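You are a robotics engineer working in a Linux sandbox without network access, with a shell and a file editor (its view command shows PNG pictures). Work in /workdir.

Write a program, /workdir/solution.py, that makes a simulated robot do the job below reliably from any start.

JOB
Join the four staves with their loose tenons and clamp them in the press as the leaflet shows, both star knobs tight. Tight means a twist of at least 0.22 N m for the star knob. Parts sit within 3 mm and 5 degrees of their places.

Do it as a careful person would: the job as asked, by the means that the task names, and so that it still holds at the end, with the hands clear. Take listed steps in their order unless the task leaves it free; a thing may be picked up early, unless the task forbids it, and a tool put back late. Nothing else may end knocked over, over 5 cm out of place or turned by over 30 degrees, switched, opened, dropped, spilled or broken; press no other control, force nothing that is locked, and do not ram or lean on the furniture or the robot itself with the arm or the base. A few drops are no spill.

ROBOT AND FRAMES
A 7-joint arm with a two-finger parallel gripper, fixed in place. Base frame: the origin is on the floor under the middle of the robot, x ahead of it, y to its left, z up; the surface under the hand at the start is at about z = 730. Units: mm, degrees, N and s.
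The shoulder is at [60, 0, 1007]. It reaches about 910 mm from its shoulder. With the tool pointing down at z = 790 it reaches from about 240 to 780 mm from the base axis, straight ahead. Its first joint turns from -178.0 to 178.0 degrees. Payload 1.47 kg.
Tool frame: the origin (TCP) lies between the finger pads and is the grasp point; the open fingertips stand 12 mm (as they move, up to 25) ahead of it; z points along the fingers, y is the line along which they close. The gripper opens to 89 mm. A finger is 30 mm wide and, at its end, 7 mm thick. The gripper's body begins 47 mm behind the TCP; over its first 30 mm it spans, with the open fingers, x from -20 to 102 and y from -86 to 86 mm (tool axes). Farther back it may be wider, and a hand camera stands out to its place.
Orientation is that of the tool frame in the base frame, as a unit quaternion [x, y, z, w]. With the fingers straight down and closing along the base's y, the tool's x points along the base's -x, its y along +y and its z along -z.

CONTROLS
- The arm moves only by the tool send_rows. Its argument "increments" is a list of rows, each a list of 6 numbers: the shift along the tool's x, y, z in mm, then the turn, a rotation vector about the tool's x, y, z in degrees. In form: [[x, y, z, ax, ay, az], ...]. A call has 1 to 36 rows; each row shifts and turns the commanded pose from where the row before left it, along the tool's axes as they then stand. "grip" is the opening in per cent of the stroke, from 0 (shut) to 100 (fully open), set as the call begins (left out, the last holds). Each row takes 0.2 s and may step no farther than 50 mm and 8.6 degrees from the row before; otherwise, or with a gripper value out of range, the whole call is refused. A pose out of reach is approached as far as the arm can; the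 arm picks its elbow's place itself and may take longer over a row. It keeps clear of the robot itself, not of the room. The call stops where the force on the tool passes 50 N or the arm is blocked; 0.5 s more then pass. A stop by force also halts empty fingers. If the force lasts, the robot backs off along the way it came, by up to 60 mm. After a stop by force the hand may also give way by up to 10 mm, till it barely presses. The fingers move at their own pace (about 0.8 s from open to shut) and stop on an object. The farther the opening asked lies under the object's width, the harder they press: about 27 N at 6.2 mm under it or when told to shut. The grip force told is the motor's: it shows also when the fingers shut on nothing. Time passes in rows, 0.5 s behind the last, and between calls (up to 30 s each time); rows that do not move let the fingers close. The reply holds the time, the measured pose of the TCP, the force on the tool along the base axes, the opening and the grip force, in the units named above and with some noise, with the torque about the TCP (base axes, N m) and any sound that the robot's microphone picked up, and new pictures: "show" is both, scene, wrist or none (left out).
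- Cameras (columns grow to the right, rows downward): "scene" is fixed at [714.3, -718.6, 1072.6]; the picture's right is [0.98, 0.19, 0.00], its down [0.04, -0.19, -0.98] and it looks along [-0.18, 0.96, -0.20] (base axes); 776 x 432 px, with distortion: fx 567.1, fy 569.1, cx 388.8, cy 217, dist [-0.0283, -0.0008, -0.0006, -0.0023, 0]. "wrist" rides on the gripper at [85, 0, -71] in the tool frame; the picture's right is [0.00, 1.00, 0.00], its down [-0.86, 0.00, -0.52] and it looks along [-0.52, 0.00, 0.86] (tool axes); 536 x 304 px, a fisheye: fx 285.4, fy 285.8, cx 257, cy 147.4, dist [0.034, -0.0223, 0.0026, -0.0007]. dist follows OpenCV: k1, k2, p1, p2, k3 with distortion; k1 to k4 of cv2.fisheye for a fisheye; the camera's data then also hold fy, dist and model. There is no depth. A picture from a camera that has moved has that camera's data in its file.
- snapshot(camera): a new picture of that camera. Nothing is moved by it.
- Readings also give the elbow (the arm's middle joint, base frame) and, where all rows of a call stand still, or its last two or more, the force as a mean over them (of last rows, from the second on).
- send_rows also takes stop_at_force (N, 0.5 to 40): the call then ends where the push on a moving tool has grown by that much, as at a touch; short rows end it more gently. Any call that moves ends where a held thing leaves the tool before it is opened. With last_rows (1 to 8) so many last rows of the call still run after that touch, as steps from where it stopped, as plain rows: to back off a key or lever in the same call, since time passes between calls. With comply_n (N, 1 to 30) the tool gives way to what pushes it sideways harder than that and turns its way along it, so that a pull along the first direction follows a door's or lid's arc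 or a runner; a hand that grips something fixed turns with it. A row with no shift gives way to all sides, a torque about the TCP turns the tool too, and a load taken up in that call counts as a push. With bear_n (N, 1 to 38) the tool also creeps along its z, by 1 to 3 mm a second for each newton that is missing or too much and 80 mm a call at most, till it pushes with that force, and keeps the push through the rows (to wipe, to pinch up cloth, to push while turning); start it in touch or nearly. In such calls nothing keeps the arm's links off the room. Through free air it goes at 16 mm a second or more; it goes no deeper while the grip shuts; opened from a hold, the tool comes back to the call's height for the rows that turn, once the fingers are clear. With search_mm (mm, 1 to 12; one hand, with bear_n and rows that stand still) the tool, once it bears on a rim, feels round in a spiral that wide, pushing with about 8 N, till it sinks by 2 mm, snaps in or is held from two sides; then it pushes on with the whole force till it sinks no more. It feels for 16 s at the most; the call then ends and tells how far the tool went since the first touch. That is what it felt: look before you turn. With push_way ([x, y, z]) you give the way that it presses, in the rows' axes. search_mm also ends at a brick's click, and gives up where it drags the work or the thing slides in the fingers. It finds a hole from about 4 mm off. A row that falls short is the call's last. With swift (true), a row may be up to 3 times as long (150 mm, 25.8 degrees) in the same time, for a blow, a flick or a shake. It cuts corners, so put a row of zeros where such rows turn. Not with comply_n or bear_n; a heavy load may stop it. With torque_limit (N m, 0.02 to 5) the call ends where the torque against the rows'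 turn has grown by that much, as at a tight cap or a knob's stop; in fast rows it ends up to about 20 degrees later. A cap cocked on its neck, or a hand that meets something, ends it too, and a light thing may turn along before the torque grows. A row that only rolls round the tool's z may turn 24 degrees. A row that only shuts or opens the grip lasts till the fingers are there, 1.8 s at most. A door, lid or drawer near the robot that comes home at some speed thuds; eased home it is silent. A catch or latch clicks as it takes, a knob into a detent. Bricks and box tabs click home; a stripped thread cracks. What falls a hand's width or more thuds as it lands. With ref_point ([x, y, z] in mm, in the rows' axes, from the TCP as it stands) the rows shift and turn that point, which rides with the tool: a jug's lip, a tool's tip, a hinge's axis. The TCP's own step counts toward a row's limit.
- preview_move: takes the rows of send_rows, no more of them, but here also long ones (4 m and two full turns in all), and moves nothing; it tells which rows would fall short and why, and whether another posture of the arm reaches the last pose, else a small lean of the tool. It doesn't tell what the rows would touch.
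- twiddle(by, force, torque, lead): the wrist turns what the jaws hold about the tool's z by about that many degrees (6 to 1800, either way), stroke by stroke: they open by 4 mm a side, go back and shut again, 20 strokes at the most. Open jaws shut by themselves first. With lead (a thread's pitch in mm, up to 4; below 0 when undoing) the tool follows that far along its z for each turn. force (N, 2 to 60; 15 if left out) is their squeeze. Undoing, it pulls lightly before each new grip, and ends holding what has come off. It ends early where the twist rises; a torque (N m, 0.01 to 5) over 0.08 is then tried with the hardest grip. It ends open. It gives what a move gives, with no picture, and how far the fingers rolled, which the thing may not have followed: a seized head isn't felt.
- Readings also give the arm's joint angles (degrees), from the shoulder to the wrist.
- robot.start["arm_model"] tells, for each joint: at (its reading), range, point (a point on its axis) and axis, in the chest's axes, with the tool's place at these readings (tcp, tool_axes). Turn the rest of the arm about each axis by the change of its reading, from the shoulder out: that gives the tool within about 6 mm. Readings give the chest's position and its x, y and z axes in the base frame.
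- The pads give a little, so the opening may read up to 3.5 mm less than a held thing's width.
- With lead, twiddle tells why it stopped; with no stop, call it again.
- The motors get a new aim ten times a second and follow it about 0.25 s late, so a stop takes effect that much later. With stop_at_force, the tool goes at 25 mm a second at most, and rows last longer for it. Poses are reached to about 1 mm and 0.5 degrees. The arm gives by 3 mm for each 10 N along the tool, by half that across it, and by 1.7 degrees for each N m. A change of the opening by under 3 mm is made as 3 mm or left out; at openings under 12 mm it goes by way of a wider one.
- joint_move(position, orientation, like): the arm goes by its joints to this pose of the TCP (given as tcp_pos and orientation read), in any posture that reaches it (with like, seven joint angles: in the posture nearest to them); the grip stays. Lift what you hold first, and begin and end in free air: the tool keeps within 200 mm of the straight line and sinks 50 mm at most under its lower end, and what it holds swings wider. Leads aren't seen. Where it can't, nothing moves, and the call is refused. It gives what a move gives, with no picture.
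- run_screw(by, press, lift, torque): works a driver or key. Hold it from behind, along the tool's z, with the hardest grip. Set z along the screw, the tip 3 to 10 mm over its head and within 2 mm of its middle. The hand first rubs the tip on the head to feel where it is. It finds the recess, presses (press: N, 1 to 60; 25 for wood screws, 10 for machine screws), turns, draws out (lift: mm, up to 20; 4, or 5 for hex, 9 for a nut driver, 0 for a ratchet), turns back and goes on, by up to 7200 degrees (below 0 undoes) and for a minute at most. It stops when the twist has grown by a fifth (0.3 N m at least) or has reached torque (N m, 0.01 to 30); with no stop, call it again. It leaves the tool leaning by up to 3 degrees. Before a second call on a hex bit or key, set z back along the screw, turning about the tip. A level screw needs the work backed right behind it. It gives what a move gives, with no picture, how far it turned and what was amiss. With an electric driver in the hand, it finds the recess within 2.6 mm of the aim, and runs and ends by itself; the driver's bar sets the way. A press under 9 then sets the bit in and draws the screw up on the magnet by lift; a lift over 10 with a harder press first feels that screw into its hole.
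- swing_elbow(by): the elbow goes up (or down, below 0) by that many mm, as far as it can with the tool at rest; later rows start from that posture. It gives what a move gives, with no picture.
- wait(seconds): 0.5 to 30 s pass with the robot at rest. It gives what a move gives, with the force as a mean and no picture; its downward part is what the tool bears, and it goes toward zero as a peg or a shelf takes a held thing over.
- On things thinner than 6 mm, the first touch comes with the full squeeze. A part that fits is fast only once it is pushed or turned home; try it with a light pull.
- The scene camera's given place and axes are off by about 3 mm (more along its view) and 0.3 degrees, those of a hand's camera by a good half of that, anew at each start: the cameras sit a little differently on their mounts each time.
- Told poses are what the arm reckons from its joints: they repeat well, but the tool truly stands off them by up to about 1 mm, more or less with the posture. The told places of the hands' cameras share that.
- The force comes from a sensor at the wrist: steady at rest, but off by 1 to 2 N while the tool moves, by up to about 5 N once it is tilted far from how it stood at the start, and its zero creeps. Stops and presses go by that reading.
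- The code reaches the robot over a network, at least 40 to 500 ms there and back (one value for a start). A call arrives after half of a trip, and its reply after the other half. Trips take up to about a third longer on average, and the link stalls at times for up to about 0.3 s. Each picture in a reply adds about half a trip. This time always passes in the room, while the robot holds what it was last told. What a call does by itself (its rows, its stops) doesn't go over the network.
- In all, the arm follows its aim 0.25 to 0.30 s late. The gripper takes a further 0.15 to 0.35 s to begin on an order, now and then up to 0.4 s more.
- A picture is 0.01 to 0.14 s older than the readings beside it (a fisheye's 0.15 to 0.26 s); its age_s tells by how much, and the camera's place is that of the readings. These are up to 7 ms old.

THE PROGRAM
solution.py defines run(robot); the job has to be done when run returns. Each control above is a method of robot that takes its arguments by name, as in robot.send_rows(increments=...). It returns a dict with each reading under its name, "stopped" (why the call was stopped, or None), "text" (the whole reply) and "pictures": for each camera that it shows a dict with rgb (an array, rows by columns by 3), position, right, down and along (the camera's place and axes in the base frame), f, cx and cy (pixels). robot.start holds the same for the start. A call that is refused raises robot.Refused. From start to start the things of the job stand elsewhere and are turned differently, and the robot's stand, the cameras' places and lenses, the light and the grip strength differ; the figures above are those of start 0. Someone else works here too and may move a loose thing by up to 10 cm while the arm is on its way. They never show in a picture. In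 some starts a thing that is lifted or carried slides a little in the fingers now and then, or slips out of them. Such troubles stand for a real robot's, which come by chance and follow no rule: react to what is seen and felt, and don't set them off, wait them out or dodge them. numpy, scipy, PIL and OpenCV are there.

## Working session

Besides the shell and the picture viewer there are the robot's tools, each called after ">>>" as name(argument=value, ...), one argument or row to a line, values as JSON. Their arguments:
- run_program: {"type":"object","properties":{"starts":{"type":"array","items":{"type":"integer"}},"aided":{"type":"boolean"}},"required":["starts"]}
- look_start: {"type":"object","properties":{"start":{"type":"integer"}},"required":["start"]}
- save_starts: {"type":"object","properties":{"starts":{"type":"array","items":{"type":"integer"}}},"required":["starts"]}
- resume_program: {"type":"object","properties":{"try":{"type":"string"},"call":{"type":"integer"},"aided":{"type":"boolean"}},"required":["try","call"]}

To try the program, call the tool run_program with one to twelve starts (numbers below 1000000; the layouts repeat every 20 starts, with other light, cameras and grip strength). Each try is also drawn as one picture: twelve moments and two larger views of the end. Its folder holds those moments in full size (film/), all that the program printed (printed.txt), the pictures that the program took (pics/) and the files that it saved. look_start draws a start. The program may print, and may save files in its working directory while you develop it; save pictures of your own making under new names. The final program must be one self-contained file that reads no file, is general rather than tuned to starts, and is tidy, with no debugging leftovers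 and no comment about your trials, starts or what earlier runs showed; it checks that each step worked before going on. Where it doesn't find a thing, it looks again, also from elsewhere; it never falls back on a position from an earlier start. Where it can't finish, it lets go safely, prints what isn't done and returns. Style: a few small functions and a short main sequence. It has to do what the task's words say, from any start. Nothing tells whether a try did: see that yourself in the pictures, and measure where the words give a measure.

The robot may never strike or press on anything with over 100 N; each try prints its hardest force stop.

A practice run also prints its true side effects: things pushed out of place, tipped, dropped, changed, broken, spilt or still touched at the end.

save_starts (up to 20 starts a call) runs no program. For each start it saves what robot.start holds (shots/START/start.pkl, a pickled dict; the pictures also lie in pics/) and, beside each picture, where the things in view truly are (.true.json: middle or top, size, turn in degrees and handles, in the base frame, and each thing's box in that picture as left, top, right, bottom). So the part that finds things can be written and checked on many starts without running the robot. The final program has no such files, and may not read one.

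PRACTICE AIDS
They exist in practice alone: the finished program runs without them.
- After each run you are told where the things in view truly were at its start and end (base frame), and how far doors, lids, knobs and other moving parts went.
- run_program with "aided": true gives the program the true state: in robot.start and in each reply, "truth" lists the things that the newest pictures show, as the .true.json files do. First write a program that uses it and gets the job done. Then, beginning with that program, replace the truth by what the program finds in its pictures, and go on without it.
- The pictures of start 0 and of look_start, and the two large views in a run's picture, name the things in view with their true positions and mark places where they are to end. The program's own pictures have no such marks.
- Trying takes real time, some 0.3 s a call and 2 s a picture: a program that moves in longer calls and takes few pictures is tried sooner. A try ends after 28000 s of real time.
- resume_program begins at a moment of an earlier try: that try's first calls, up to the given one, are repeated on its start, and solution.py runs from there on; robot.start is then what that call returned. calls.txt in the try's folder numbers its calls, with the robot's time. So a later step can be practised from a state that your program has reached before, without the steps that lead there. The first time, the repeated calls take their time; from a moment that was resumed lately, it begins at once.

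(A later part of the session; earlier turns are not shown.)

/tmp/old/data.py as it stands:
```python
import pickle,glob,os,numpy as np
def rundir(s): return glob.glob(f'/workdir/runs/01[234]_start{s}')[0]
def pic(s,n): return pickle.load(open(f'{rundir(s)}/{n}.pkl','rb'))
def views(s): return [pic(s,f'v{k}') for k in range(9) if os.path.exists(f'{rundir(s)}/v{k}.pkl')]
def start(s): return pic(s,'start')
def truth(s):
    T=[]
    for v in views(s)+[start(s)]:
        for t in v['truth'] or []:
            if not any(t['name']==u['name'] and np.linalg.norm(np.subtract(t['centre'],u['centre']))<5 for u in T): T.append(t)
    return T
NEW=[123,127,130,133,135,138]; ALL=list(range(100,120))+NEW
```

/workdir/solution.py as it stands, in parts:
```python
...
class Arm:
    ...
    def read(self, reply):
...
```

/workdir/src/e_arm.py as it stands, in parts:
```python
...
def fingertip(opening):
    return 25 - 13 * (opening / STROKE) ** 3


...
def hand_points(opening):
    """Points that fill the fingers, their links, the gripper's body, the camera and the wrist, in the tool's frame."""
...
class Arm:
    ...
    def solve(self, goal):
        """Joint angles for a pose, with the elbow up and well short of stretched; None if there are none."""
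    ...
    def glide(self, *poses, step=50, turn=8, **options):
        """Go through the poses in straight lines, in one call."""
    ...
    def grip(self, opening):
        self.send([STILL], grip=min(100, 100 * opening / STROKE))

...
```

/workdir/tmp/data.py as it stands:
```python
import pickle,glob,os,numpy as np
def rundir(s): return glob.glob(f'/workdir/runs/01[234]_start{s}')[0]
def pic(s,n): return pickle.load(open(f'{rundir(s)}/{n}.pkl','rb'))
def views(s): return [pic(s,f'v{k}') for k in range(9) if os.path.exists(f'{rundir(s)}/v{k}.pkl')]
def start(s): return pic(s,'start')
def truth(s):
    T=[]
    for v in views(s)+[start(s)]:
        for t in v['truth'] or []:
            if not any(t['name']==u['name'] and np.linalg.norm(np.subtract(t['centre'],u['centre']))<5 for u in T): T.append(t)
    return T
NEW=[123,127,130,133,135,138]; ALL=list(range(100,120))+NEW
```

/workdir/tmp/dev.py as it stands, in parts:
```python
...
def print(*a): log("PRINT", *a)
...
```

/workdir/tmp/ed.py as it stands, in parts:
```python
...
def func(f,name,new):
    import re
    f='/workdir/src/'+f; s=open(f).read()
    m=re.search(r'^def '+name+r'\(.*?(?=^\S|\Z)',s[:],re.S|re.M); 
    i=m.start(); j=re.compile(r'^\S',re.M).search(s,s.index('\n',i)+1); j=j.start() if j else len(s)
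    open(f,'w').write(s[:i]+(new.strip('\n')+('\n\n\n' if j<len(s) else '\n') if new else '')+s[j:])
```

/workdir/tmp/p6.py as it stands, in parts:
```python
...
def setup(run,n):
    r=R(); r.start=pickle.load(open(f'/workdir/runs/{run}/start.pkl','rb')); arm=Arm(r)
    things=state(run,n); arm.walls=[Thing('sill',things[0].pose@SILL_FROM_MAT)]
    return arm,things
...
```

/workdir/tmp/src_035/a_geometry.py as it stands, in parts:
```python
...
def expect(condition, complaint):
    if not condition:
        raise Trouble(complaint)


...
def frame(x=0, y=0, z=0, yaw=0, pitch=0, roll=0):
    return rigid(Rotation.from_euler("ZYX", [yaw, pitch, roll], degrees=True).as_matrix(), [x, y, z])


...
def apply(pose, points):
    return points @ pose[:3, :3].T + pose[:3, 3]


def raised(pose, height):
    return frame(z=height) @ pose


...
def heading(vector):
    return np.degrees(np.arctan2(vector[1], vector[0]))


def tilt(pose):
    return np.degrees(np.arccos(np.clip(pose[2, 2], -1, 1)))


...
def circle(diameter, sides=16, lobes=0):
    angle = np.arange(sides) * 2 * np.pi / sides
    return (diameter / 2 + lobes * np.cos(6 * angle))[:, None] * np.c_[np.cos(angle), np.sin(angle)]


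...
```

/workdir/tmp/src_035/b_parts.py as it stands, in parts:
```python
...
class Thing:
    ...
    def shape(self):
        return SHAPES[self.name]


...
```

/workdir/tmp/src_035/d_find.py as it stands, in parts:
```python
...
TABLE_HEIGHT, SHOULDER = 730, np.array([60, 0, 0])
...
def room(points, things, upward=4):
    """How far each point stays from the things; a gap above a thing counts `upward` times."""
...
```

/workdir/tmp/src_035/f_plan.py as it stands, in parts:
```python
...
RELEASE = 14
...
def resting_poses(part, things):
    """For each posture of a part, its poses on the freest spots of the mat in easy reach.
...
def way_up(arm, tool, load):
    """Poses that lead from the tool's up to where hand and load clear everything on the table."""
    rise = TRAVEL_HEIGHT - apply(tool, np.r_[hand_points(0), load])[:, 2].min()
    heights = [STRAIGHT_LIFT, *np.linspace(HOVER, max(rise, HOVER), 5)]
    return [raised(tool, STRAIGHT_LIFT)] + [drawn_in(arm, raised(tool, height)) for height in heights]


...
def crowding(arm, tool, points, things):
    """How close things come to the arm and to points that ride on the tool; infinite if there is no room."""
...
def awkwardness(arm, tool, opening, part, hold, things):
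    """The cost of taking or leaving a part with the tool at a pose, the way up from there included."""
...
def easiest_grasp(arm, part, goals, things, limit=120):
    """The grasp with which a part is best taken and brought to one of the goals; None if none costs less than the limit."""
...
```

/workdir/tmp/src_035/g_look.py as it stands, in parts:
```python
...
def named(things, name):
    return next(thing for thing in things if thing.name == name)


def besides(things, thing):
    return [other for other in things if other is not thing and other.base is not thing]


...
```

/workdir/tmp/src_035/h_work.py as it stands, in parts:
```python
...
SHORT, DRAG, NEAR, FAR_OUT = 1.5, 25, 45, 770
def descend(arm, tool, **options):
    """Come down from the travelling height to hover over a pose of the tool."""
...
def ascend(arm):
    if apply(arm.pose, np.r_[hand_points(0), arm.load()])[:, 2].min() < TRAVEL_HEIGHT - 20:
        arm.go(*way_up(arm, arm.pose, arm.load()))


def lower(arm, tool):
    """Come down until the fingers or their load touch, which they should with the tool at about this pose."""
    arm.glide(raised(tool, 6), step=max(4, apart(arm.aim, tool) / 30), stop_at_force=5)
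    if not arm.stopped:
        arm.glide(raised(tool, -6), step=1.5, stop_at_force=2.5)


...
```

```bash
cd /workdir; cat tmp/r8.py; echo ------; cat tmp/p6.py; echo ------; cat tmp/x9.py; echo -----; cat tmp/dev.py; ls runs | tail -15
```

```text
from p6 import *
import lib
class Stop(Exception): pass
def d(arm,tool,**k):
    import inspect; L=inspect.currentframe().f_back.f_locals
    print('  tool',tool[:3,3],'cam',round(heading(tool[:,0])),'cost',round(L['cost']),'way',L['way'][:2,3],'mat',things[0].pose[:3,:3].T@L['way'][:3,3]); raise Stop
lib.descend=d
def go(part):
    others=besides(things,part); t0=time.time()
    g=next((g for goals in resting_poses(part,others) if (g:=easiest_grasp(arm,part,goals,others))),None)
    print(part.name,part.pose[:3,3],g and (round(g.cost),round(180-tilt(g.hold)),g.width),round(time.time()-t0))
    if not g:
        try: drag_clear(arm,things,part)
        except (Stop,Trouble) as e: print('  ',repr(e))
arm,things=setup('034_start503',164); part=[t for t in things if t.name=='tenon' and abs(t.pose[0,3]-516)>20 and t.pose[1,3]>-70 and t.base.name=='block'][0]; part.base=None
for x in(584.6,589,600,612):
    part.pose=frame(x,54.8,743.4,-1,roll=90); go(part)
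arm,things=setup('034_start504',350); part=named(things,'cherry'); part.base=None
for s in (0,12,25):
    part.pose=frame(*-s*things[0].pose[:2,1])@frame(462.2,539,749.6,-44.8,roll=90); go(part)
arm,things=setup('034_start500',213); part=[t for t in things if t.name=='tenon' and norm(t.pose[:2,3]-[722,78])<9][0]; part.base=None
part.pose=frame(760,153,743,-137,roll=90)@frame(z=15); go(part)
------
from p1 import *
def setup(run,n):
    r=R(); r.start=pickle.load(open(f'/workdir/runs/{run}/start.pkl','rb')); arm=Arm(r)
    things=state(run,n); arm.walls=[Thing('sill',things[0].pose@SILL_FROM_MAT)]
    return arm,things
def why(arm,things,part,lim=60):
    others=besides(things,part); out=[]
    for g in grasps(part.shape):
        hold=g.face@g.hold; tool=part.pose@hold
        if slants(part.pose,hold)[0]==np.inf: continue
        a=arm.solve(tool); P=apply(tool,hand_points(g.opening))
        if a is None: continue
        line=f'lean {180-tilt(g.hold):.0f} dir {heading(tool[:,2]):.0f} c{g.cost:.0f} s{slants(part.pose,hold)[0]} z{P[:,2].min():.0f} J4 {round(a[3])} J7 {round(a[6])} wall {room(P,arm.walls,1).min():.0f} things {room(P,others).min():.0f} c{crowding(arm,tool,hand_points(g.opening),others):.0f}'
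        for w in way_up(arm,tool,np.zeros((0,3))): line+=f' | {apart(w,raised(tool,(w-tool)[2,3])):.0f} {crowding(arm,w,hand_points(g.opening),others):.0f}'
        out.append(line)
    print('\n'.join(out[:lim]))
if __name__=='__main__':
    arm,things=setup('019_start319',410); part=[t for t in things if t.name=='spacer']; part=max(part,key=lambda t:t.pose[0,3]); print(part.pose[:3,3],[(t.name,t.pose[:3,3]) for t in things if t.name in('block','knob','leaflet')])
    why(arm,things,part,30)
------

# ---- repeated forced drops, no assembly
_rng = np.random.default_rng()
_enter("drag_clear", lambda arm, things, part: part.name)
_enter("rearrange", lambda arm, things, part: part.name)
_install0 = install
class _Got(BaseException): pass
def _hold(arm, things, part, step): raise _Got
def _fetch(arm, things, step):
    pickle.dump((arm.mount, [(t.name, t.pose, things.index(t.base) if t.base else None) for t in things]), open(f"state{_S.call:04d}.pkl", "wb"))
    for _ in range(4):
        try:
            free_hand(arm, things); assemble(arm, things, step)
            return "seated"
        except _Got: return "got"
        except Exception as e: print(e if isinstance(e, Trouble) else traceback.format_exc()); arm.aim = arm.pose
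    return "FAILED"
def _drop(arm, things, home):
    part = arm.part
    f = 0 if _rng.random() < 0.55 else _rng.uniform(0.1, 1.0)
    place = home + f * (named(things, "press").pose[:3, 3] - home) + _rng.normal(0, 8, 3)
    goal = frame(*(place - part.pose[:3, 3])[:2]) @ part.pose
    d = place - (arm.pose @ inv(arm.hold))[:3, 3]
    az = heading(place - SHOULDER) - heading(arm.pose[:3, 3] - SHOULDER)
    for yaw in (0, 180, 90, -90):
        tool = frame(*place[:2], arm.pose[2, 3], yaw + (0 if part.shape.long else az)) @ rigid(arm.pose[:3, :3], [0, 0, 0])
        if arm.solve(drawn_in(arm, tool)) is not None: break
    travel(arm, drawn_in(arm, tool))
    h = 0
    if not f:
        h = _rng.uniform(0, 190); low = frame(*place[:2] - arm.pose[:2, 3], -h) @ arm.pose
        if crowding(arm, low, np.r_[hand_points(40), arm.load()], besides(things, part)) < 5: arm.go(low)
    log("DROP", part.name, round(f, 2), round(arm.pose[2, 3]), "@call", _S.call)
    w = arm.opening
    arm.glide(arm.pose @ from_row(np.r_[0, 0, 0, _rng.normal(0, 3 if part.shape.long else 8, 3)]))
    arm.glide(frame(*_rng.normal(0, 8, 2), 30) @ arm.pose, step=7, grip=min(100, 100 * (w + 14) / STROKE))
    part.pose = raised(part.pose, 0) @ frame(0); part.pose[0, 3] += 500
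    arm.grip(0)
def run(robot):
    global install
    robot = _Proxy(robot); arm, things = Arm(robot), []
    persevere(arm, things, survey); persevere(arm, things, assemble, BOARD[0])
    install = _hold
    kinds = [BOARD[1], [BOARD[3], BOARD[6], BOARD[9], CLAMP[0]][_rng.integers(4)], BOARD[2], CLAMP[[1, 3][_rng.integers(2)]]]
    if _rng.random() < 0.5: kinds = [kinds[i] for i in (1, 0, 3, 2)]
    for step in kinds:
        if _S.call > 620: break
        part = choose(things, step); home = part.pose[:3, 3].copy()
        for k in range(4):
            c0 = _S.call; r = _fetch(arm, things, step)
            if k: log("RESULT", step.part, r, "calls", _S.call - c0, "@call", c0)
            if r != "got" or k == 3 or _S.call > 620: break
            try: _drop(arm, things, home)
            except Exception as e: log("drop:", e); arm.aim = arm.pose
        if r == "FAILED": things.remove(choose(things, step))
        with suppress(Exception): free_hand(arm, things)
        for t in things: t.tries = 0
    log("END")
-----


# ================================================================ DEV ONLY
import pickle, time, traceback, builtins
np.set_printoptions(precision=1, suppress=True, linewidth=200)
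_LOG = open("log.txt", "w")
_NAME = {'walnut stave':'walnut','maple stave':'maple','cherry stave':'cherry','beech stave':'beech','clamp bar':'bar','nylon spacer':'spacer','star knob':'knob','panel press':'press','tenon block':'block','loose tenon':'tenon'}
class _S: arm = None; things = None; n = 0; truth = None; call = 0; t = 0; depth = 0
def log(*a): builtins.print(*a, file=_LOG, flush=True)
def print(*a): log("PRINT", *a)
def _p(pose): return f"{pose[:3,3]} y{heading(pose[:,0]):.1f} t{tilt(pose):.1f}"
def _true(name, pose):
    c = apply(pose, np.array([0, 0, -SHAPES[name].height / 2]))
    ts = [t for t in _S.truth or [] if _NAME.get(t['name']) == name]
    if not ts: return "T-"
    t = min(ts, key=lambda t: norm(c - t['centre']))
    return f"T{t['centre']} y{t['yaw']} t{t['tilt']} d(local){pose[:3,:3].T @ (t['centre'] - c)}"
class _Proxy:
    def __init__(s, robot): s._r = robot; s.start = robot.start; s.Refused = robot.Refused; pickle.dump(robot.start, open("start.pkl", "wb"))
    def __getattr__(s, name):
        def call(**k):
            _S.call += 1
            try: o = getattr(s._r, name)(**k)
            except Exception as e: log(_S.call, name, "EXC", e); raise
            if o.get("truth") is not None: _S.truth = o["truth"]
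            if name == "snapshot":
                a = _S.arm; pic = dict(o["pictures"][k["camera"]]); pic.update(tool=a.pose, opening=a.opening, truth=o.get("truth"), mount=a.mount, hold=a.hold if a.part else None, held=a.part and a.part.name, tcp=a.pose[:3,3], R=a.pose[:3,:3])
                pickle.dump(pic, open(f"s{_S.call:04d}.pkl", "wb")); log(f"  {_S.call} snap", *([a.part.name, _true(a.part.name, a.pose @ inv(a.hold))] if a.part else []))
            else:
                ex = [l for l in o['text'].split('\n') if l and l.split(':')[0] not in ('time','tcp_pos','orientation','ft_force','moment','opening','finger_force','joint angles','elbow','chest position','chest axes',"joints allow a turn about the tool's z of", "stopped")]
                opts = {x: y for x, y in k.items() if x not in ('increments', 'position', 'orientation', 'like', 'seconds', 'push_way')}
                err = np.array(o['tcp_pos']) - _S.arm.aim[:3, 3] if _S.arm else ''
                if name != "wait" or ex: log(f"  {_S.call} {name[:4]}{len(k.get('increments', '')) or ''} {opts or ''} t{o['time']:.0f} {o['tcp_pos']} e{err} F{o['ft_force']} M{o['moment']} op{o['opening']}{'/%.0f' % o['finger_force'] if k.get('grip') == 0 else ''} J3 {o['joint angles'][2]} J7 {o['joint angles'][6]}", o['stopped'] or '', *ex)
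            return o
        return call
def _wrap(name, say):
    f = globals()[name]
    def g(*a, **k):
        t0 = time.process_time()
        r = f(*a, **k); s = say(r, *a, **k)
        if s: log(f"{name}: {s} ({time.process_time()-t0:.1f}s)")
        return r
    globals()[name] = g
def _enter(name, say):
    f = globals()[name]
    def g(*a, **k):
        log(f"> {name} {say(*a, **k)} @call {_S.call}"); return f(*a, **k)
    globals()[name] = g
_shape_name = lambda shape: next(n for n, s in SHAPES.items() if s.colour is shape.colour)
_find0 = find
def find(*a, **k):
    _S.depth += 1
    try: return _find0(*a, **k)
    finally: _S.depth -= 1
_wrap("find", lambda r, views, name, *a: f"{name} " + ("None" if r[1] is None else f"met {r[0]:.2f} " + _p(r[1]) + " " + _true(name, r[1])))
_wrap("refit", lambda r, views, shape, guess: not _S.depth and f"{_shape_name(shape)} met {r[0]:.2f} {_p(r[1])} moved {to_row(inv(guess) @ r[1])[[0,1,2,5]]} {_true(_shape_name(shape), r[1])}")
_wrap("easiest_grasp", lambda r, arm, part, *a: "None" if r is None else f"cost {r.cost:.1f} face {r.face[:3,2].round()} lean {180-tilt(r.hold):.0f} at {r.hold[:3,3]} open {r.opening:.0f}")
_wrap("calibrate", lambda r, arm, press: f"{to_row(r).round(2).tolist()} {_p(press.pose)} {_true('press', press.pose)}")
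_wrap("darkness_of_holes", lambda r, *a: abs(r) < 0.1 and f"{r:.2f}")
_enter("locate", lambda arm, things, thing: thing.name)
_enter("seat", lambda arm, goal, depth: f"{arm.part.name} tool goal {(goal @ arm.hold)[:3,3]}")
_wrap("touch", lambda r, arm, tool, *a, **k: f"{r:.1f} off {to_row(inv(tool) @ arm.pose)[[0,1,5]]}")
_enter("set_aside", lambda *a: "")
_persevere0 = persevere
def persevere(arm, things, task, *a):
    log(f"==== {task.__name__} {a} @call {_S.call}")
    pickle.dump((arm.mount, [(t.name, t.pose, things.index(t.base) if t.base else None) for t in things]), open(f"state{_S.call:04d}.pkl", "wb"))
    return _persevere0(arm, things, task, *a)
_init0 = Arm.__init__
def _init(s, robot): _init0(s, robot); _S.arm = s
Arm.__init__ = _init
_run0 = run
def run(robot):
    try: _run0(_Proxy(robot)); log("END")
    except Exception as e: log(traceback.format_exc()); builtins.print("CRASH", _S.call, repr(e))
034_start505
034_start506
034_start507
035_start508
035_start509
035_start510
035_start511
035_start512
035_start513
035_start514
035_start515
035_start516
035_start517
035_start518
035_start519
```

```bash
cd /workdir; cat > /tmp/new_drag.py <<'EOF'
import sys; sys.path.insert(0,'/workdir/tmp')
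from ed import *
func('h_work.py','drag_clear','''def fingers_on(arm, part, way, others):
    """(cost, pose) of the tool with its shut fingertips on top of a part, with room to draw it that way."""
    points, hand, options = apply(part.pose, part.shape.points()), hand_points(0), []
    for lean, shift, yaw in product((0, 15, -15, 35), (0, 10, -10, 17), range(0, 360, 15)):
        top = frame(*points.mean(0)[:2], points[:, 2].max(), yaw, 180 + lean)
        tool = top @ frame(15 * np.sign(lean) if lean else shift, 0, -fingertip(0))
        if not (lean and shift):
            above = raised(tool, 10)
            cost = awkwardness(arm, above, 0, part, inv(part.pose) @ tool, others) + crowding(arm, way @ above, hand, others)
            options.append((cost + min(crowding(arm, tool, hand, others), 40) + abs(shift) + abs(lean), tool))
    return min(options, key=score_of)


def drag_clear(arm, things, part):
    """Draw a part away from what hems it in, or toward the robot. Chance has a say, so that a second try differs."""
    others, points = besides(things, part), apply(part.pose, part.shape.points())

    def relief(way):
        swept = np.linspace(points, apply(way, points), 4)[1:].reshape(-1, 3)
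        far = max(0, norm(((way @ part.pose)[:3, 3] - SHOULDER)[:2]) - FAR_OUT + 2 * DRAG)
        return min(room(swept, others[1:], 1).min(), 10) - far / 5 + np.random.uniform(0, 3)

    way = max((frame(*shift) for shift in circle(2 * DRAG, 24)), key=relief)
    cost, tool = fingers_on(arm, part, way, others)
    expect(cost < np.inf, f"the hand cannot get at the {part.name}")
    descend(arm, tool, grip=0)
    lower(arm, tool)
    arm.glide(way @ arm.pose, step=2, bear_n=4, push_way=(-arm.pose[2, :3]).tolist())
    arm.aim, part.pose = arm.pose, way @ part.pose
    ascend(arm)
    arm.grip(RELEASE)
''')
EOF
cp -r src tmp/src_035b; python /tmp/new_drag.py; cat tmp/p1.py | head -40; cat tmp/lib.py | head; for r in 509 513 519 514; do ls runs/035_start$r/state*; grep -n "RESULT\|DROP" runs/035_start$r/log.txt; done
```

```text
from lib import *
import time,sys
from multiprocessing import Pool
class R: pass
def world(s):
    T=truth(s); pr=tpose([t for t in T if t['name']=='panel press'][0])
    if pr[:2,1]@pr[:2,3]<0: pr=pr@frame(yaw=180)
    mat=Thing('mat',pr@frame(0,-50,-42)); things=[mat]
    things+=find_leaflet([V(c) for c in views(s)],mat); things.append(Thing('press',pr))
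    for t in T:
        n=NAME.get(t['name'])
        if n in LOOSE:
            p=tpose(t)
            if n=='spacer': p[:3,:3]=pr[:3,:3]
            if t['tilt']>10:
                vs=[VM(s,pic(s,k[:-4])) for k in os.listdir(rundir(s)) if k.startswith(n) and k[-5] in 'ab']+[VM(s,c) for c in views(s)]; p=find(vs,n,[mat]+things[1:3],p)[1]
            things.append(Thing(n,p))
    b=named(things,'block')
    return things+[Thing('tenon',b.pose@k,b) for k in SOCKETS]
def mkarm(s):
    r=R(); r.start=pickle.load(open(f'/workdir/shots/{s%20}/start.pkl','rb')); return Arm(r)
def plan(arm,things,part,step,always=False):
    line=''
    for k in range(5):
        others=besides(things,part); goals=alike(part,goal_of(things,step)) if tilt(part.pose)<15 or not part.shape.round else []
        g=easiest_grasp(arm,part,goals,others,40); direct=bool(g); tier=''
        if not g:
            for tier,goals in enumerate(resting_poses(part,others)):
                if g:=easiest_grasp(arm,part,goals,others): break
        if not g: return line+f' {part.name}:NONE'
        hold=g.face@g.hold; a=awkwardness(arm,part.pose@hold,g.opening,part,hold,others); b,goal=easiest_goal(arm,part,settled(g.face,g.hold),g.width,goals,others)
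        if g.cost+a+b>6 or not direct or line or always: line+=f' {part.name[:3]}{tier}(t{tilt(part.pose):.0f}):l{180-tilt(g.hold):.0f},c{g.cost:.0f}+{a:.0f}+{b:.0f}'
        if direct: return line
        part.pose,part.base=goal,None
        if (part.name,tier) in (('spacer',1),('knob',1),('bar',1)): part.pose=frame(*goal[:2,3],740+part.shape.height,heading(goal[:,0]))
    return line+' LOOP'
def one(s):
    cv2.setNumThreads(1)
    arm=mkarm(s); things=world(s); arm.walls=[Thing('sill',things[0].pose@SILL_FROM_MAT)]; line=f'{s}'; t0=time.time(); press=named(things,'press')
    for step in JOB:
import sys,glob; sys.path.insert(0,'/workdir/tmp')
from data import *
exec(''.join(open(f).read() for f in sorted(glob.glob('/workdir/src/[a-z]_*.py'))))
np.set_printoptions(precision=2,suppress=True,linewidth=200)
JOB=BOARD+CLAMP
NAME={'walnut stave':'walnut','maple stave':'maple','cherry stave':'cherry','beech stave':'beech','clamp bar':'bar','nylon spacer':'spacer','star knob':'knob','panel press':'press','tenon block':'block','loose tenon':'tenon','striped board parts board':'mat','striped board leaflet':'leaflet'}
def tpose(t):
    z=782 if t['name']=='panel press' else t['foot_top_z'][1]
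    if t['tilt']>10: z=t['centre'][2]
    return frame(*t['centre'][:2],z,t['yaw'])
runs/035_start509/state0000.pkl
runs/035_start509/state0044.pkl
runs/035_start509/state0093.pkl
runs/035_start509/state0112.pkl
runs/035_start509/state0154.pkl
runs/035_start509/state0221.pkl
runs/035_start509/state0262.pkl
runs/035_start509/state0282.pkl
147:DROP tenon 0.28 1068 @call 109
201:RESULT tenon got calls 38 @call 112
203:DROP tenon 0 1068 @call 151
294:RESULT tenon got calls 63 @call 154
296:DROP tenon 0.21 1067 @call 218
363:RESULT tenon got calls 34 @call 221
394:DROP beech 0 967 @call 279
814:RESULT beech FAILED calls 344 @call 282
runs/035_start513/state0000.pkl
runs/035_start513/state0047.pkl
runs/035_start513/state0079.pkl
runs/035_start513/state0099.pkl
runs/035_start513/state0120.pkl
runs/035_start513/state0176.pkl
runs/035_start513/state0430.pkl
runs/035_start513/state0450.pkl
runs/035_start513/state0540.pkl
runs/035_start513/state0599.pkl
128:DROP beech 0 1056 @call 96
154:RESULT beech got calls 16 @call 99
157:DROP beech 0 921 @call 117
230:RESULT beech got calls 52 @call 120
232:DROP beech 0 1146 @call 173
538:RESULT beech FAILED calls 253 @call 176
561:DROP tenon 0 967 @call 447
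685:RESULT tenon got calls 86 @call 450
687:DROP tenon 0.38 1069 @call 537
761:RESULT tenon got calls 55 @call 540
763:DROP tenon 0.5 1068 @call 596
853:RESULT tenon got calls 62 @call 599
runs/035_start519/state0000.pkl
runs/035_start519/state0047.pkl
runs/035_start519/state0139.pkl
runs/035_start519/state0158.pkl
runs/035_start519/state0223.pkl
runs/035_start519/state0273.pkl
runs/035_start519/state0354.pkl
runs/035_start519/state0373.pkl
runs/035_start519/state0394.pkl
runs/035_start519/state0416.pkl
runs/035_start519/state0439.pkl
runs/035_start519/state0487.pkl
runs/035_start519/state0507.pkl
runs/035_start519/state0583.pkl
212:DROP tenon 0.65 1068 @call 155
301:RESULT tenon got calls 61 @call 158
303:DROP tenon 0.79 1069 @call 220
386:RESULT tenon got calls 46 @call 223
388:DROP tenon 0 1070 @call 270
474:RESULT tenon got calls 58 @call 273
519:DROP bar 0.25 1055 @call 370
544:RESULT bar got calls 16 @call 373
547:DROP bar 0 973 @call 391
573:RESULT bar got calls 17 @call 394
576:DROP bar 0 1006 @call 413
601:RESULT bar got calls 16 @call 416
737:DROP knob 0 977 @call 504
831:RESULT knob got calls 72 @call 507
833:DROP knob 0.13 1057 @call 580
892:RESULT knob got calls 39 @call 583
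runs/035_start514/state0000.pkl
runs/035_start514/state0050.pkl
runs/035_start514/state0094.pkl
runs/035_start514/state0113.pkl
runs/035_start514/state0158.pkl
runs/035_start514/state0241.pkl
runs/035_start514/state0286.pkl
runs/035_start514/state0306.pkl
runs/035_start514/state0326.pkl
runs/035_start514/state0347.pkl
runs/035_start514/state0377.pkl
runs/035_start514/state0492.pkl
147:DROP tenon 0.51 1067 @call 110
205:RESULT tenon got calls 40 @call 113
208:DROP tenon 0 1034 @call 155
306:RESULT tenon got calls 78 @call 158
309:DROP tenon 0 1059 @call 238
363:RESULT tenon got calls 38 @call 241
393:DROP bar 0 1048 @call 303
418:RESULT bar got calls 16 @call 306
420:DROP bar 0.52 1055 @call 323
445:RESULT bar got calls 16 @call 326
448:DROP bar 0 932 @call 344
481:RESULT bar got calls 23 @call 347
621:DROP tenon 0.38 1069 @call 489
959:RESULT tenon got calls 273 @call 492
```

```bash
cd /workdir/tmp; cat > r9.py <<'EOF'
from p6 import *
import lib
class Stop(Exception): pass
def d(arm,tool,**k):
    import inspect; L=inspect.currentframe().f_back.f_locals
    print('  tool',tool[:3,3],'cam',round(heading(tool[:,0])),'lean',round(180-tilt(tool)),'cost',round(L['cost']),'way',L['way'][:2,3],'mat',things[0].pose[:3,:3].T@L['way'][:3,3]); raise Stop
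lib.descend=d
def go(part):
    others=besides(things,part); t0=time.time()
    g=next((g for goals in resting_poses(part,others) if (g:=easiest_grasp(arm,part,goals,others))),None)
    print(part.name,part.pose[:3,3],g and (round(g.cost),round(180-tilt(g.hold)),g.width),round(time.time()-t0))
    if not g:
        t0=time.time()
        try: drag_clear(arm,things,part)
        except (Stop,Trouble) as e: print('  ',repr(e), round(time.time()-t0,1))
    return g
def lying(x,y,z,yaw): return frame(x,y,z,yaw,roll=90)@frame(z=15)
for run,n,p in(('035_start509',221,(646,242,743)),('035_start513',599,(798,339,733)),('035_start519',273,(774,478,733))):
    arm,things=setup(run,n); part=[t for t in things if t.name=='tenon'][0]; part.base=None
    print(run,'press',named(things,'press').pose[:3,3],heading(named(things,'press').pose[:,0]))
    for yaw in (0,60,120):
        part.pose=lying(*p,yaw); go(part)
EOF
python r9.py; grep -n "PRINT" ../runs/035_start509/log.txt ../runs/035_start513/log.txt ../runs/035_start519/log.txt | cut -c1-150 | head -40
```

```text
035_start509 press [504.91 350.22 781.84] -45.00983333592283
tenon [646. 227. 743.] None 3
   Trouble('the hand cannot get at the tenon') 3.2
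tenon [658.99 234.5  743.  ] None 2
   Trouble('the hand cannot get at the tenon') 3.1
tenon [658.99 249.5  743.  ] None 2
   Trouble('the hand cannot get at the tenon') 5.8
035_start513 press [399.32 384.82 781.76] -45.188324338068135
tenon [798. 324. 733.] (11, 45, np.float64(30.0)) 3
tenon [810.99 331.5  733.  ] (11, 45, np.float64(30.0)) 4
tenon [810.99 346.5  733.  ] (8, 32, np.float64(20.0)) 5
035_start519 press [540.5  313.51 782.58] -44.813914840978455
tenon [774. 463. 733.] None 3
   Trouble('the hand cannot get at the tenon') 4.9
tenon [786.99 470.5  733.  ] None 4
   Trouble('the hand cannot get at the tenon') 3.1
tenon [786.99 485.5  733.  ] None 2
   Trouble('the hand cannot get at the tenon') 3.0
../runs/035_start509/log.txt:315:PRINT the hand cannot get at the tenon
../runs/035_start509/log.txt:329:PRINT the hand cannot get at the tenon
../runs/035_start509/log.txt:343:PRINT the hand cannot get at the tenon
../runs/035_start509/log.txt:436:PRINT the fingers did not close on the beech properly
../runs/035_start509/log.txt:655:PRINT the beech is not where it was seen
../runs/035_start509/log.txt:756:PRINT the beech is not where it was seen
../runs/035_start509/log.txt:813:PRINT the beech is not where it was seen
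../runs/035_start513/log.txt:258:PRINT the beech is not where it was seen
../runs/035_start513/log.txt:330:PRINT the fingers did not close on the beech properly
../runs/035_start513/log.txt:435:PRINT the beech is not where it was seen
../runs/035_start513/log.txt:537:PRINT the beech is not where it was seen
../runs/035_start513/log.txt:741:PRINT the hand cannot get at the tenon
../runs/035_start519/log.txt:83:PRINT the walnut slipped out of the fingers
../runs/035_start519/log.txt:105:PRINT the walnut slipped out of the fingers
../runs/035_start519/log.txt:266:PRINT the hand cannot get at the tenon
../runs/035_start519/log.txt:281:PRINT the hand cannot get at the tenon
../runs/035_start519/log.txt:340:PRINT the hand cannot get at the tenon
../runs/035_start519/log.txt:366:PRINT the hand cannot get at the tenon
../runs/035_start519/log.txt:439:PRINT the hand cannot get at the tenon
../runs/035_start519/log.txt:454:PRINT the hand cannot get at the tenon
../runs/035_start519/log.txt:635:PRINT the hand cannot get at the tenon
../runs/035_start519/log.txt:661:PRINT the hand cannot get at the tenon
../runs/035_start519/log.txt:687:PRINT the hand cannot get at the tenon
../runs/035_start519/log.txt:713:PRINT the hand cannot get at the tenon
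```

```bash
cd /workdir/tmp; cat > r10.py <<'EOF'
from p6 import *
def lying(x,y,z,yaw): return frame(x,y,z,yaw,roll=90)@frame(z=15)
for run,n,p in(('035_start509',221,(646,242,743)),('035_start519',273,(774,478,733))):
    arm,things=setup(run,n); part=[t for t in things if t.name=='tenon'][0]; part.base=None
    part.pose=lying(*p,0); others=besides(things,part)
    pr=named(things,'press'); print(run,'in press frame',apply(inv(pr.pose),np.array(p)),'mat',apply(inv(things[0].pose),np.array(p)), 'block',apply(inv(pr.pose),named(things,'block').pose[:3,3]))
    points=apply(part.pose,part.shape.points()); hand=hand_points(0)
    for lean in (0,15,-15,35,50,-35):
        out=[]
        for yaw in range(0,360,15):
            tool=frame(*points.mean(0)[:2],points[:,2].max(),yaw,180+lean)@frame(15*np.sign(lean),0,-25); above=raised(tool,10)
            a=arm.solve(above)
            if a is None: out.append('-'); continue
            P=apply(above,hand); g=[(room(P,[t]).min(),t.name) for t in others]+[(room(P,arm.walls,1).min()-8,'wall')]
            out.append(f"{yaw}:{min(g)[1][:3]}{min(g)[0]:.0f}/{crowding(arm,above,hand,others):.0f}/{awkwardness(arm,above,0,part,inv(part.pose)@tool,others):.0f}")
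        print(lean,' '.join(out))
EOF
python r10.py
```

```text
035_start509 in press frame [176.28  23.27 -38.84] mat [175.91  72.69   3.19] block [294.89  35.13 -25.  ]
0 0:pre0/inf/inf - - 45:pre0/inf/inf 60:pre0/inf/inf 75:pre0/inf/inf 90:pre0/inf/inf 105:pre0/inf/inf 120:pre0/inf/inf 135:pre0/inf/inf 150:pre0/inf/inf 165:pre0/inf/inf 180:pre0/inf/inf 195:pre0/inf/inf 210:pre0/inf/inf 225:pre0/inf/inf 240:pre0/inf/inf 255:pre0/inf/inf 270:pre0/inf/inf 285:pre0/inf/inf 300:pre0/inf/inf 315:pre0/inf/inf 330:pre0/inf/inf 345:pre0/inf/inf
15 0:pre0/inf/inf - - 45:pre0/inf/inf 60:pre0/inf/inf 75:pre0/inf/inf 90:pre0/inf/inf 105:pre0/inf/inf 120:pre0/inf/inf 135:pre0/inf/inf 150:pre0/inf/inf 165:pre0/inf/inf 180:pre0/inf/inf 195:pre0/inf/inf 210:pre0/inf/inf 225:pre0/inf/inf 240:pre0/inf/inf 255:pre0/inf/inf 270:pre0/inf/inf 285:pre0/inf/inf 300:pre0/inf/inf 315:pre0/inf/inf 330:pre0/inf/inf 345:pre0/inf/inf
-15 0:pre0/inf/inf 15:pre0/inf/inf 30:pre0/inf/inf 45:pre0/inf/inf 60:pre0/inf/inf 75:pre0/inf/inf 90:pre0/inf/inf 105:pre0/inf/inf 120:pre0/inf/inf 135:pre0/inf/inf 150:pre0/inf/inf 165:pre0/inf/inf 180:pre0/inf/inf 195:pre0/inf/inf 210:pre0/inf/inf 225:pre0/inf/inf 240:pre0/inf/inf 255:pre0/inf/inf 270:pre0/inf/inf 285:pre0/inf/inf 300:pre0/inf/inf 315:pre0/inf/inf 330:pre0/inf/inf 345:pre0/inf/inf
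35 - - - - - - 90:pre0/inf/inf 105:pre0/inf/inf 120:pre0/inf/inf 135:pre0/inf/inf 150:pre0/inf/inf 165:pre0/inf/inf 180:pre0/inf/inf 195:pre0/inf/inf 210:pre0/inf/inf 225:pre0/inf/inf 240:pre0/inf/inf 255:pre0/inf/inf 270:pre0/inf/inf 285:pre0/inf/inf 300:pre0/inf/inf 315:pre0/inf/inf - -
50 - - - - - - - 105:pre0/inf/inf 120:pre0/inf/inf 135:pre0/inf/inf 150:pre0/inf/inf 165:pre0/inf/inf 180:pre0/inf/inf 195:pre0/inf/inf 210:pre0/inf/inf 225:pre0/inf/inf 240:pre1/inf/inf 255:pre0/inf/inf 270:pre0/inf/inf 285:pre0/inf/inf 300:pre0/inf/inf - - -
-35 0:pre0/inf/inf 15:pre0/inf/inf 30:pre0/inf/inf 45:pre0/inf/inf 60:pre0/inf/inf 75:pre0/inf/inf 90:pre0/inf/inf 105:pre0/inf/inf 120:pre0/inf/inf 135:pre0/inf/inf - - - - - - - - 270:pre0/inf/inf 285:pre0/inf/inf 300:pre0/inf/inf 315:pre0/inf/inf 330:pre0/inf/inf 345:pre0/inf/inf
035_start519 in press frame [ 49.71 281.26 -49.58] mat [ 48.51 330.6   -7.57] block [295.77  34.8  -24.97]
0 - - - - - - - - - - - - - - - - - - - - - - - -
15 - - - - - - - - - - - - - - - - - - - - - - - -
-15 - - - - - - - - - - - - - - - - - - - - - - - -
35 - - - - - - - - - - - - - - - - - - - - - - - -
50 - - - - - - - - - - - - - 195:lea0/inf/inf 210:lea6/2/inf 225:lea31/1/inf 240:wal39/4/inf - - - - - - -
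-35 - - - - - - - - - - - - - - - - - - - - - - - -
```

```bash
cd /workdir/tmp; grep -l "state0\|resume" x*.py; ls -t x*.py | head -12; cat x7.py | head -50
```

```text
x9.py
x8.py
x7.py
x4.py
x6.py
x5.py
x3.py
x2.py
x1.py

_L=[('mat', [[0.0002, 1.0, 0.0, 454.932], [-1.0, 0.0002, -0.0, -59.7751], [-0.0, -0.0, 1.0, 739.9895], [0.0, 0.0, 0.0, 1.0]], None), ('leaflet', [[0.0007, 0.4557, -0.8901, 721.2287], [-1.0, -0.0074, -0.0045, 206.0333], [-0.0086, 0.8901, 0.4557, 871.4407], [0.0, 0.0, 0.0, 1.0]], None), ('press', [[0.0013, 1.0, 0.0, 504.1848], [-1.0, 0.0013, 0.0, -59.981], [0.0, -0.0, 1.0, 782.0224], [0.0, 0.0, 0.0, 1.0]], None), ('block', [[0.0014, 1.0, -0.0, 540.031], [-1.0, 0.0014, -0.0, -354.4878], [-0.0, 0.0, 1.0, 757.06], [0.0, 0.0, 0.0, 1.0]], None), ('walnut', [[-0.0026, 1.0, 0.0, 503.6292], [-1.0, -0.0026, 0.0, -59.2019], [0.0, -0.0, 1.0, 812.0228], [0.0, 0.0, 0.0, 1.0]], 2), ('maple', [[-0.0046, 1.0, 0.0, 504.6569], [-1.0, -0.0046, 0.0, -59.3089], [0.0, -0.0, 1.0, 846.0531], [0.0, 0.0, 0.0, 1.0]], 2), ('cherry', [[0.001, 1.0, 0.0, 504.3661], [-1.0, 0.001, 0.0, -59.5225], [0.0, -0.0, 1.0, 882.0113], [0.0, 0.0, 0.0, 1.0]], 2), ('bar', [[0.2037, 0.979, 0.0, 312.126], [-0.979, 0.2037, -0.0, -288.2279], [-0.0, 0.0, 1.0, 761.9772], [0.0, 0.0, 0.0, 1.0]], None), ('beech', [[0.1578, 0.9875, -0.0, 404.6355], [-0.9875, 0.1578, -0.0, 332.9754], [-0.0, 0.0, 1.0, 777.9938], [0.0, 0.0, 0.0, 1.0]], None), ('spacer', [[0.8394, 0.5435, 0.0, 443.1404], [-0.5435, 0.8394, 0.0, -248.8797], [0.0, -0.0, 1.0, 749.9894], [0.0, 0.0, 0.0, 1.0]], None), ('spacer', [[0.7848, 0.6198, -0.0, 463.2517], [-0.6198, 0.7848, 0.0, -292.9465], [0.0, -0.0, 1.0, 749.9927], [0.0, 0.0, 0.0, 1.0]], None), ('knob', [[0.5117, 0.8591, 0.0, 421.0924], [-0.8591, 0.5117, -0.0, -457.6045], [-0.0, 0.0, 1.0,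 762.9982], [0.0, 0.0, 0.0, 1.0]], None), ('knob', [[0.8865, 0.4628, 0.0, 730.6929], [-0.4628, 0.8865, -0.0, -464.1008], [-0.0, 0.0, 1.0, 752.9899], [0.0, 0.0, 0.0, 1.0]], None), ('tenon', [[0.001, 1.0, 0.0, 504.1082], [-1.0, 0.001, 0.0, 9.9263], [0.0, -0.0, 1.0, 827.0123], [0.0, 0.0, 0.0, 1.0]], 2), ('tenon', [[-0.0026, 1.0, 0.0, 503.4501], [-1.0, -0.0026, 0.0, -129.2015], [0.0, -0.0, 1.0, 827.0234], [0.0, 0.0, 0.0, 1.0]], 2), ('tenon', [[-0.0025, 1.0, 0.0, 504.408], [-1.0, -0.0025, 0.0, -13.8209], [0.0, -0.0, 1.0, 861.0391], [0.0, 0.0, 0.0, 1.0]], 2), ('tenon', [[-0.9155, 0.0, 0.4024, 572.5147], [0.4024, -0.0, 0.9155, -10.8498], [0.0, 1.0, 0.0, 742.9894], [0.0, 0.0, 0.0, 1.0]], None), ('tenon', [[-0.0046, 1.0, 0.0, 504.4481], [-1.0, -0.0046, 0.0, -104.3083], [0.0, -0.0, 1.0, 861.0535], [0.0, 0.0, 0.0, 1.0]], 2), ('tenon', [[0.001, 1.0, 0.0, 504.2893], [-1.0, 0.001, 0.0, 20.4776], [0.0, -0.0, 1.0, 897.0107], [0.0, 0.0, 0.0, 1.0]], 2)]
_M=[[0.003897588851948403, -0.8540389061819723, -0.520194536234899, 84.64091407947528], [0.9999863937790684, 0.001525083255210807, 0.004988624840544071, 0.21419085193823428], [-0.003467139725506479, -0.5202069019616763, 0.854033230087424, -67.98903460634777], [0.0, 0.0, 0.0, 1.0]]
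def _go(robot):
    robot.start = {**robot._r.wait(seconds=0.5), **{'arm_model': {'at': [-41.48, -11.85, 6.77, 109.65, 1.4, 82.15, 144.93], 'range': [[-175.0, 175.0], [-116.0, 118.0], [-175.0, 175.0], [-3.0, 181.0], [-175.0, 175.0], [-95.0, 178.0], [-175.0, 175.0]], 'point': [[60.0, 0.0, 0.0], [60.0, 0.0, 0.0], [14.9, 39.9, 286.8], [57.2, 10.7, 297.5], [344.8, -188.7, 327.3], [344.8, -188.7, 327.3], [407.0, -232.3, 230.2]], 'axis': [[0.0, 0.0, 1.0], [0.6623, 0.7492, 0.0], [-0.1539, 0.136, 0.9787], [0.5713, 0.8204, -0.0242], [0.811, -0.5688, -0.137], [0.5742, 0.8187, 0.0], [-0.0003, 0.0002, -1.0]], 'slides': [False, False, False, False, False, False, False], 'tcp': [406.9, -232.3, 80.5], 'tool_axes': [[-1.0, -0.0005, 0.0003], [-0.0005, 1.0, 0.0002], [-0.0003, 0.0002, -1.0]]}, 'chest axes': [[1.0, 0.0004, 0.0], [-0.0004, 1.0, 0.0], [0.0, 0.0, 1.0]], 'chest position': [0.1, -0.1, 1007.0]}, "pictures": robot._r.snapshot(camera="wrist")["pictures"]}
    arm = Arm(robot); arm.mount = np.array(_M)
    things = [Thing(n, np.array(p)) for n, p, b in _L]
    for t, (n, p, b) in zip(things, _L): t.base = things[b] if b is not None else None
    arm.walls = [Thing("sill", things[0].pose @ SILL_FROM_MAT)]
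    done = persevere(arm, things, assemble, BOARD[7 if _L[0] and _FIRST else 8])
    builtins.print("done", done)
_FIRST = False
_run0 = _go
```

```bash
cd /workdir/tmp; cat > /tmp/e1.py <<'EOF'
import sys; sys.path.insert(0,'/workdir/tmp')
from ed import *
func('h_work.py','fingers_on','''def fingers_on(arm, part, way, others):
    """(cost, pose) of the tool with its shut fingertips on top of a part, and with room to draw it that way."""
    points, hand, options = apply(part.pose, part.shape.points()), hand_points(0), []
    slanted = [(0, 0, 20, -7), (0, 0, -20, 7), (50, 15, 0, 0)]
    for (pitch, x, roll, y), yaw in product([(0, x, 0, 0) for x in (0, 10, -10, 17)] + slanted, range(0, 360, 15)):
        tool = frame(*points.mean(0)[:2], points[:, 2].max(), yaw, 180 + pitch, roll) @ frame(x, y, -fingertip(0))
        above = raised(tool, 10)
        cost = awkwardness(arm, above, 0, part, inv(part.pose) @ tool, others) + crowding(arm, way @ above, hand, others)
        options.append((cost + min(crowding(arm, tool, hand, others), 40) + abs(x) + abs(roll) + pitch, tool))
    return min(options, key=score_of)
''')
EOF
python /tmp/e1.py; cat >> r9.py <<'EOF'
for p,r,x,y in((0,20,0,-7),(0,-20,0,7),(50,0,15,0)):
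    t=frame(0,0,0,0,180+p,r)@frame(x,y,-25); P=apply(t,hand_points(0)); print(p,r,P[P[:,2].argmin()])
EOF
python r9.py
```

```text
035_start509 press [504.91 350.22 781.84] -45.00983333592283
tenon [646. 227. 743.] None 3
   Trouble('the hand cannot get at the tenon') 4.1
tenon [658.99 234.5  743.  ] None 3
   Trouble('the hand cannot get at the tenon') 3.3
tenon [658.99 249.5  743.  ] None 2
   Trouble('the hand cannot get at the tenon') 3.1
035_start513 press [399.32 384.82 781.76] -45.188324338068135
tenon [798. 324. 733.] (11, 45, np.float64(30.0)) 3
tenon [810.99 331.5  733.  ] (11, 45, np.float64(30.0)) 5
tenon [810.99 346.5  733.  ] (8, 32, np.float64(20.0)) 6
035_start519 press [540.5  313.51 782.58] -44.813914840978455
tenon [774. 463. 733.] None 3
   Trouble('the hand cannot get at the tenon') 3.7
tenon [786.99 470.5  733.  ] None 3
   Trouble('the hand cannot get at the tenon') 3.8
tenon [786.99 485.5  733.  ] None 2
   Trouble('the hand cannot get at the tenon') 3.3
0 20 [0. 0. 0.]
0 -20 [0. 0. 0.]
50 0 [0. 0. 0.]
```

```bash
cd /workdir/tmp; cat > r10.py <<'EOF'
from p6 import *
def lying(x,y,z,yaw): return frame(x,y,z,yaw,roll=90)@frame(z=15)
for run,n,p in(('035_start509',221,(646,242,743)),('035_start519',273,(774,478,733))):
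    arm,things=setup(run,n); part=[t for t in things if t.name=='tenon'][0]; part.base=None
    part.pose=lying(*p,0); others=besides(things,part)
    points=apply(part.pose,part.shape.points()); hand=hand_points(0)
    for pitch,x,roll,y in ((0,0,20,-7),(0,0,-20,7),(0,0,30,-7),(0,0,-30,7),(50,15,0,0),(60,15,0,0)):
        out=[]
        for yaw in range(0,360,15):
            tool=frame(*points.mean(0)[:2],points[:,2].max(),yaw,180+pitch,roll)@frame(x,y,-25); above=raised(tool,10)
            a=arm.solve(above)
            if a is None or crowding(arm,above,hand,others)==np.inf: continue
            P=apply(above,hand); g=[(room(P,[t]).min(),t.name) for t in others]+[(room(P,arm.walls,1).min()-8,'wall')]
            out.append(f"{yaw}:{min(g)[1][:3]}{min(g)[0]:.0f}/{crowding(arm,above,hand,others):.0f}/"+','.join(f"{crowding(arm,w,hand,others):.0f}" for w in way_up(arm,above,points[:0])))
        print(pitch,roll,' '.join(out))
EOF
python r10.py
```

```text
0 20 
0 -20 
0 30 225:pre4/5/0,0,0,1,4,3,4
0 -30 45:pre4/5/0,0,0,1,4,3,4
50 0 
60 0 255:pre3/8/0,0,0,0,0,0,0
0 20 
0 -20 
0 30 
0 -30 
50 0 210:lea6/2/0,0,0,1,inf,inf,0 225:lea31/1/0,0,0,inf,inf,inf,1 240:wal39/4/2,2,0,inf,inf,inf,0
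60 0 225:lea31/2/1,1,0,inf,inf,inf,5 240:pre28/5/4,4,3,inf,inf,inf,0
```

```bash
cd /workdir/tmp; cat > /tmp/e1.py <<'EOF'
import sys; sys.path.insert(0,'/workdir/tmp')
from ed import *
func('h_work.py','fingers_on','''def fingers_on(arm, part, way, others):
    """(cost, pose) of the tool with its shut fingertips on top of a part, and with room to draw it that way."""
    points, hand, options = apply(part.pose, part.shape.points()), hand_points(0), []
    stances = [(0, 0), (10, 0), (-10, 0), (17, 0), (0, 30), (0, -30)]
    for (shift, roll), yaw in product(stances, range(0, 360, 15)):
        tips = frame(*points.mean(0)[:2], points[:, 2].max(), yaw, 180, roll)
        tool = tips @ frame(shift, -7 * np.sign(roll), -fingertip(0))
        above = raised(tool, 10)
        cost = awkwardness(arm, above, 0, part, inv(part.pose) @ tool, others) + abs(shift) + abs(roll)
        cost += crowding(arm, way @ above, hand, others) + min(crowding(arm, tool, hand, others), 40)
        options.append((cost, tool))
    return min(options, key=score_of)
''')
EOF
python /tmp/e1.py; python r9.py | head -8; python r8.py; cd ..; python tmp/build.py; awk 'length>120{print FILENAME": "FNR": "length}' src/*.py | wc -l; awk 'length>110' solution.py | wc -l;  awk 'length>100' solution.py | wc -l; python - <<'EOF'
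import ast,re
s=open('/workdir/solution.py').read(); t=ast.parse(s)
names=set()
for n in ast.walk(t):
    if isinstance(n,(ast.FunctionDef,ast.ClassDef)): names.add(n.name)
    if isinstance(n,ast.Name) and isinstance(n.ctx,ast.Store): names.add(n.id)
    if isinstance(n,ast.Attribute) and isinstance(n.ctx,ast.Store): names.add(n.attr)
    if isinstance(n,ast.alias): names.add(n.asname or n.name)
    if isinstance(n,ast.arg): names.add(n.arg)
print([x for x in names if len(re.findall(r'\b'+x+r'\b',s))<2])
print(sum(isinstance(n,ast.FunctionDef) for n in ast.walk(t)),'functions')
print(sorted(((n.end_lineno-n.lineno+1,n.name) for n in ast.walk(t) if isinstance(n,ast.FunctionDef)),reverse=True)[:12])
EOF
which pyflakes flake8 pylint black ruff
```

```text
035_start509 press [504.91 350.22 781.84] -45.00983333592283
tenon [646. 227. 743.] None 3
   Trouble('the hand cannot get at the tenon') 2.7
tenon [658.99 234.5  743.  ] None 2
   Trouble('the hand cannot get at the tenon') 2.7
tenon [658.99 249.5  743.  ] None 2
   Trouble('the hand cannot get at the tenon') 2.7
035_start513 press [399.32 384.82 781.76] -45.188324338068135
tenon [584.6  54.8 743.4] None 2
  tool [584.87  70.04 771.4 ] cam 165 cost 49 way [ 21.65 -12.5 ] mat [12.5  21.65  0.  ]
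   Stop()
tenon [589.   54.8 743.4] None 2
  tool [589.27  70.04 771.4 ] cam 150 cost 47 way [24.15  6.47] mat [-6.47 24.15 -0.  ]
   Stop()
tenon [600.   54.8 743.4] (2, 8, np.float64(30.0)) 4
tenon [612.   54.8 743.4] (22, 45, np.float64(20.0)) 4
cherry [462.2 539.  749.6] None 7
  tool [474.95 551.84 783.6 ] cam -165 cost 1 way [-25.   0.] mat [-17.63 -17.72   0.  ]
   Stop()
cherry [453.69 530.54 749.6 ] None 7
  tool [466.44 543.37 783.6 ] cam -165 cost 3 way [ 17.68 -17.68] mat [25.    0.07 -0.  ]
   Stop()
cherry [444.48 521.37 749.6 ] (10, 24, np.float64(36.0)) 2
tenon [749.77 163.97 743.  ] (55, 16, np.float64(30.0)) 5
1412 lines
27
83
163
['run']
137 functions
[(25, 'grasps'), (24, 'screw_down'), (24, 'find_by_outline'), (23, 'calibrate'), (21, 'edge_offsets'), (20, 'fit'), (19, 'close_on'), (19, 'assemble'), (18, 'resting_poses'), (18, 'locate'), (18, 'find_lying_tenon'), (18, 'drag_clear')]which: no pyflakes in (/usr/local/sbin:/usr/local/bin:/usr/sbin:/usr/bin:/sbin:/bin)
which: no flake8 in (/usr/local/sbin:/usr/local/bin:/usr/sbin:/usr/bin:/sbin:/bin)
which: no pylint in (/usr/local/sbin:/usr/local/bin:/usr/sbin:/usr/bin:/sbin:/bin)
which: no black in (/usr/local/sbin:/usr/local/bin:/usr/sbin:/usr/bin:/sbin:/bin)
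which: no ruff in (/usr/local/sbin:/usr/local/bin:/usr/sbin:/usr/bin:/sbin:/bin)
```

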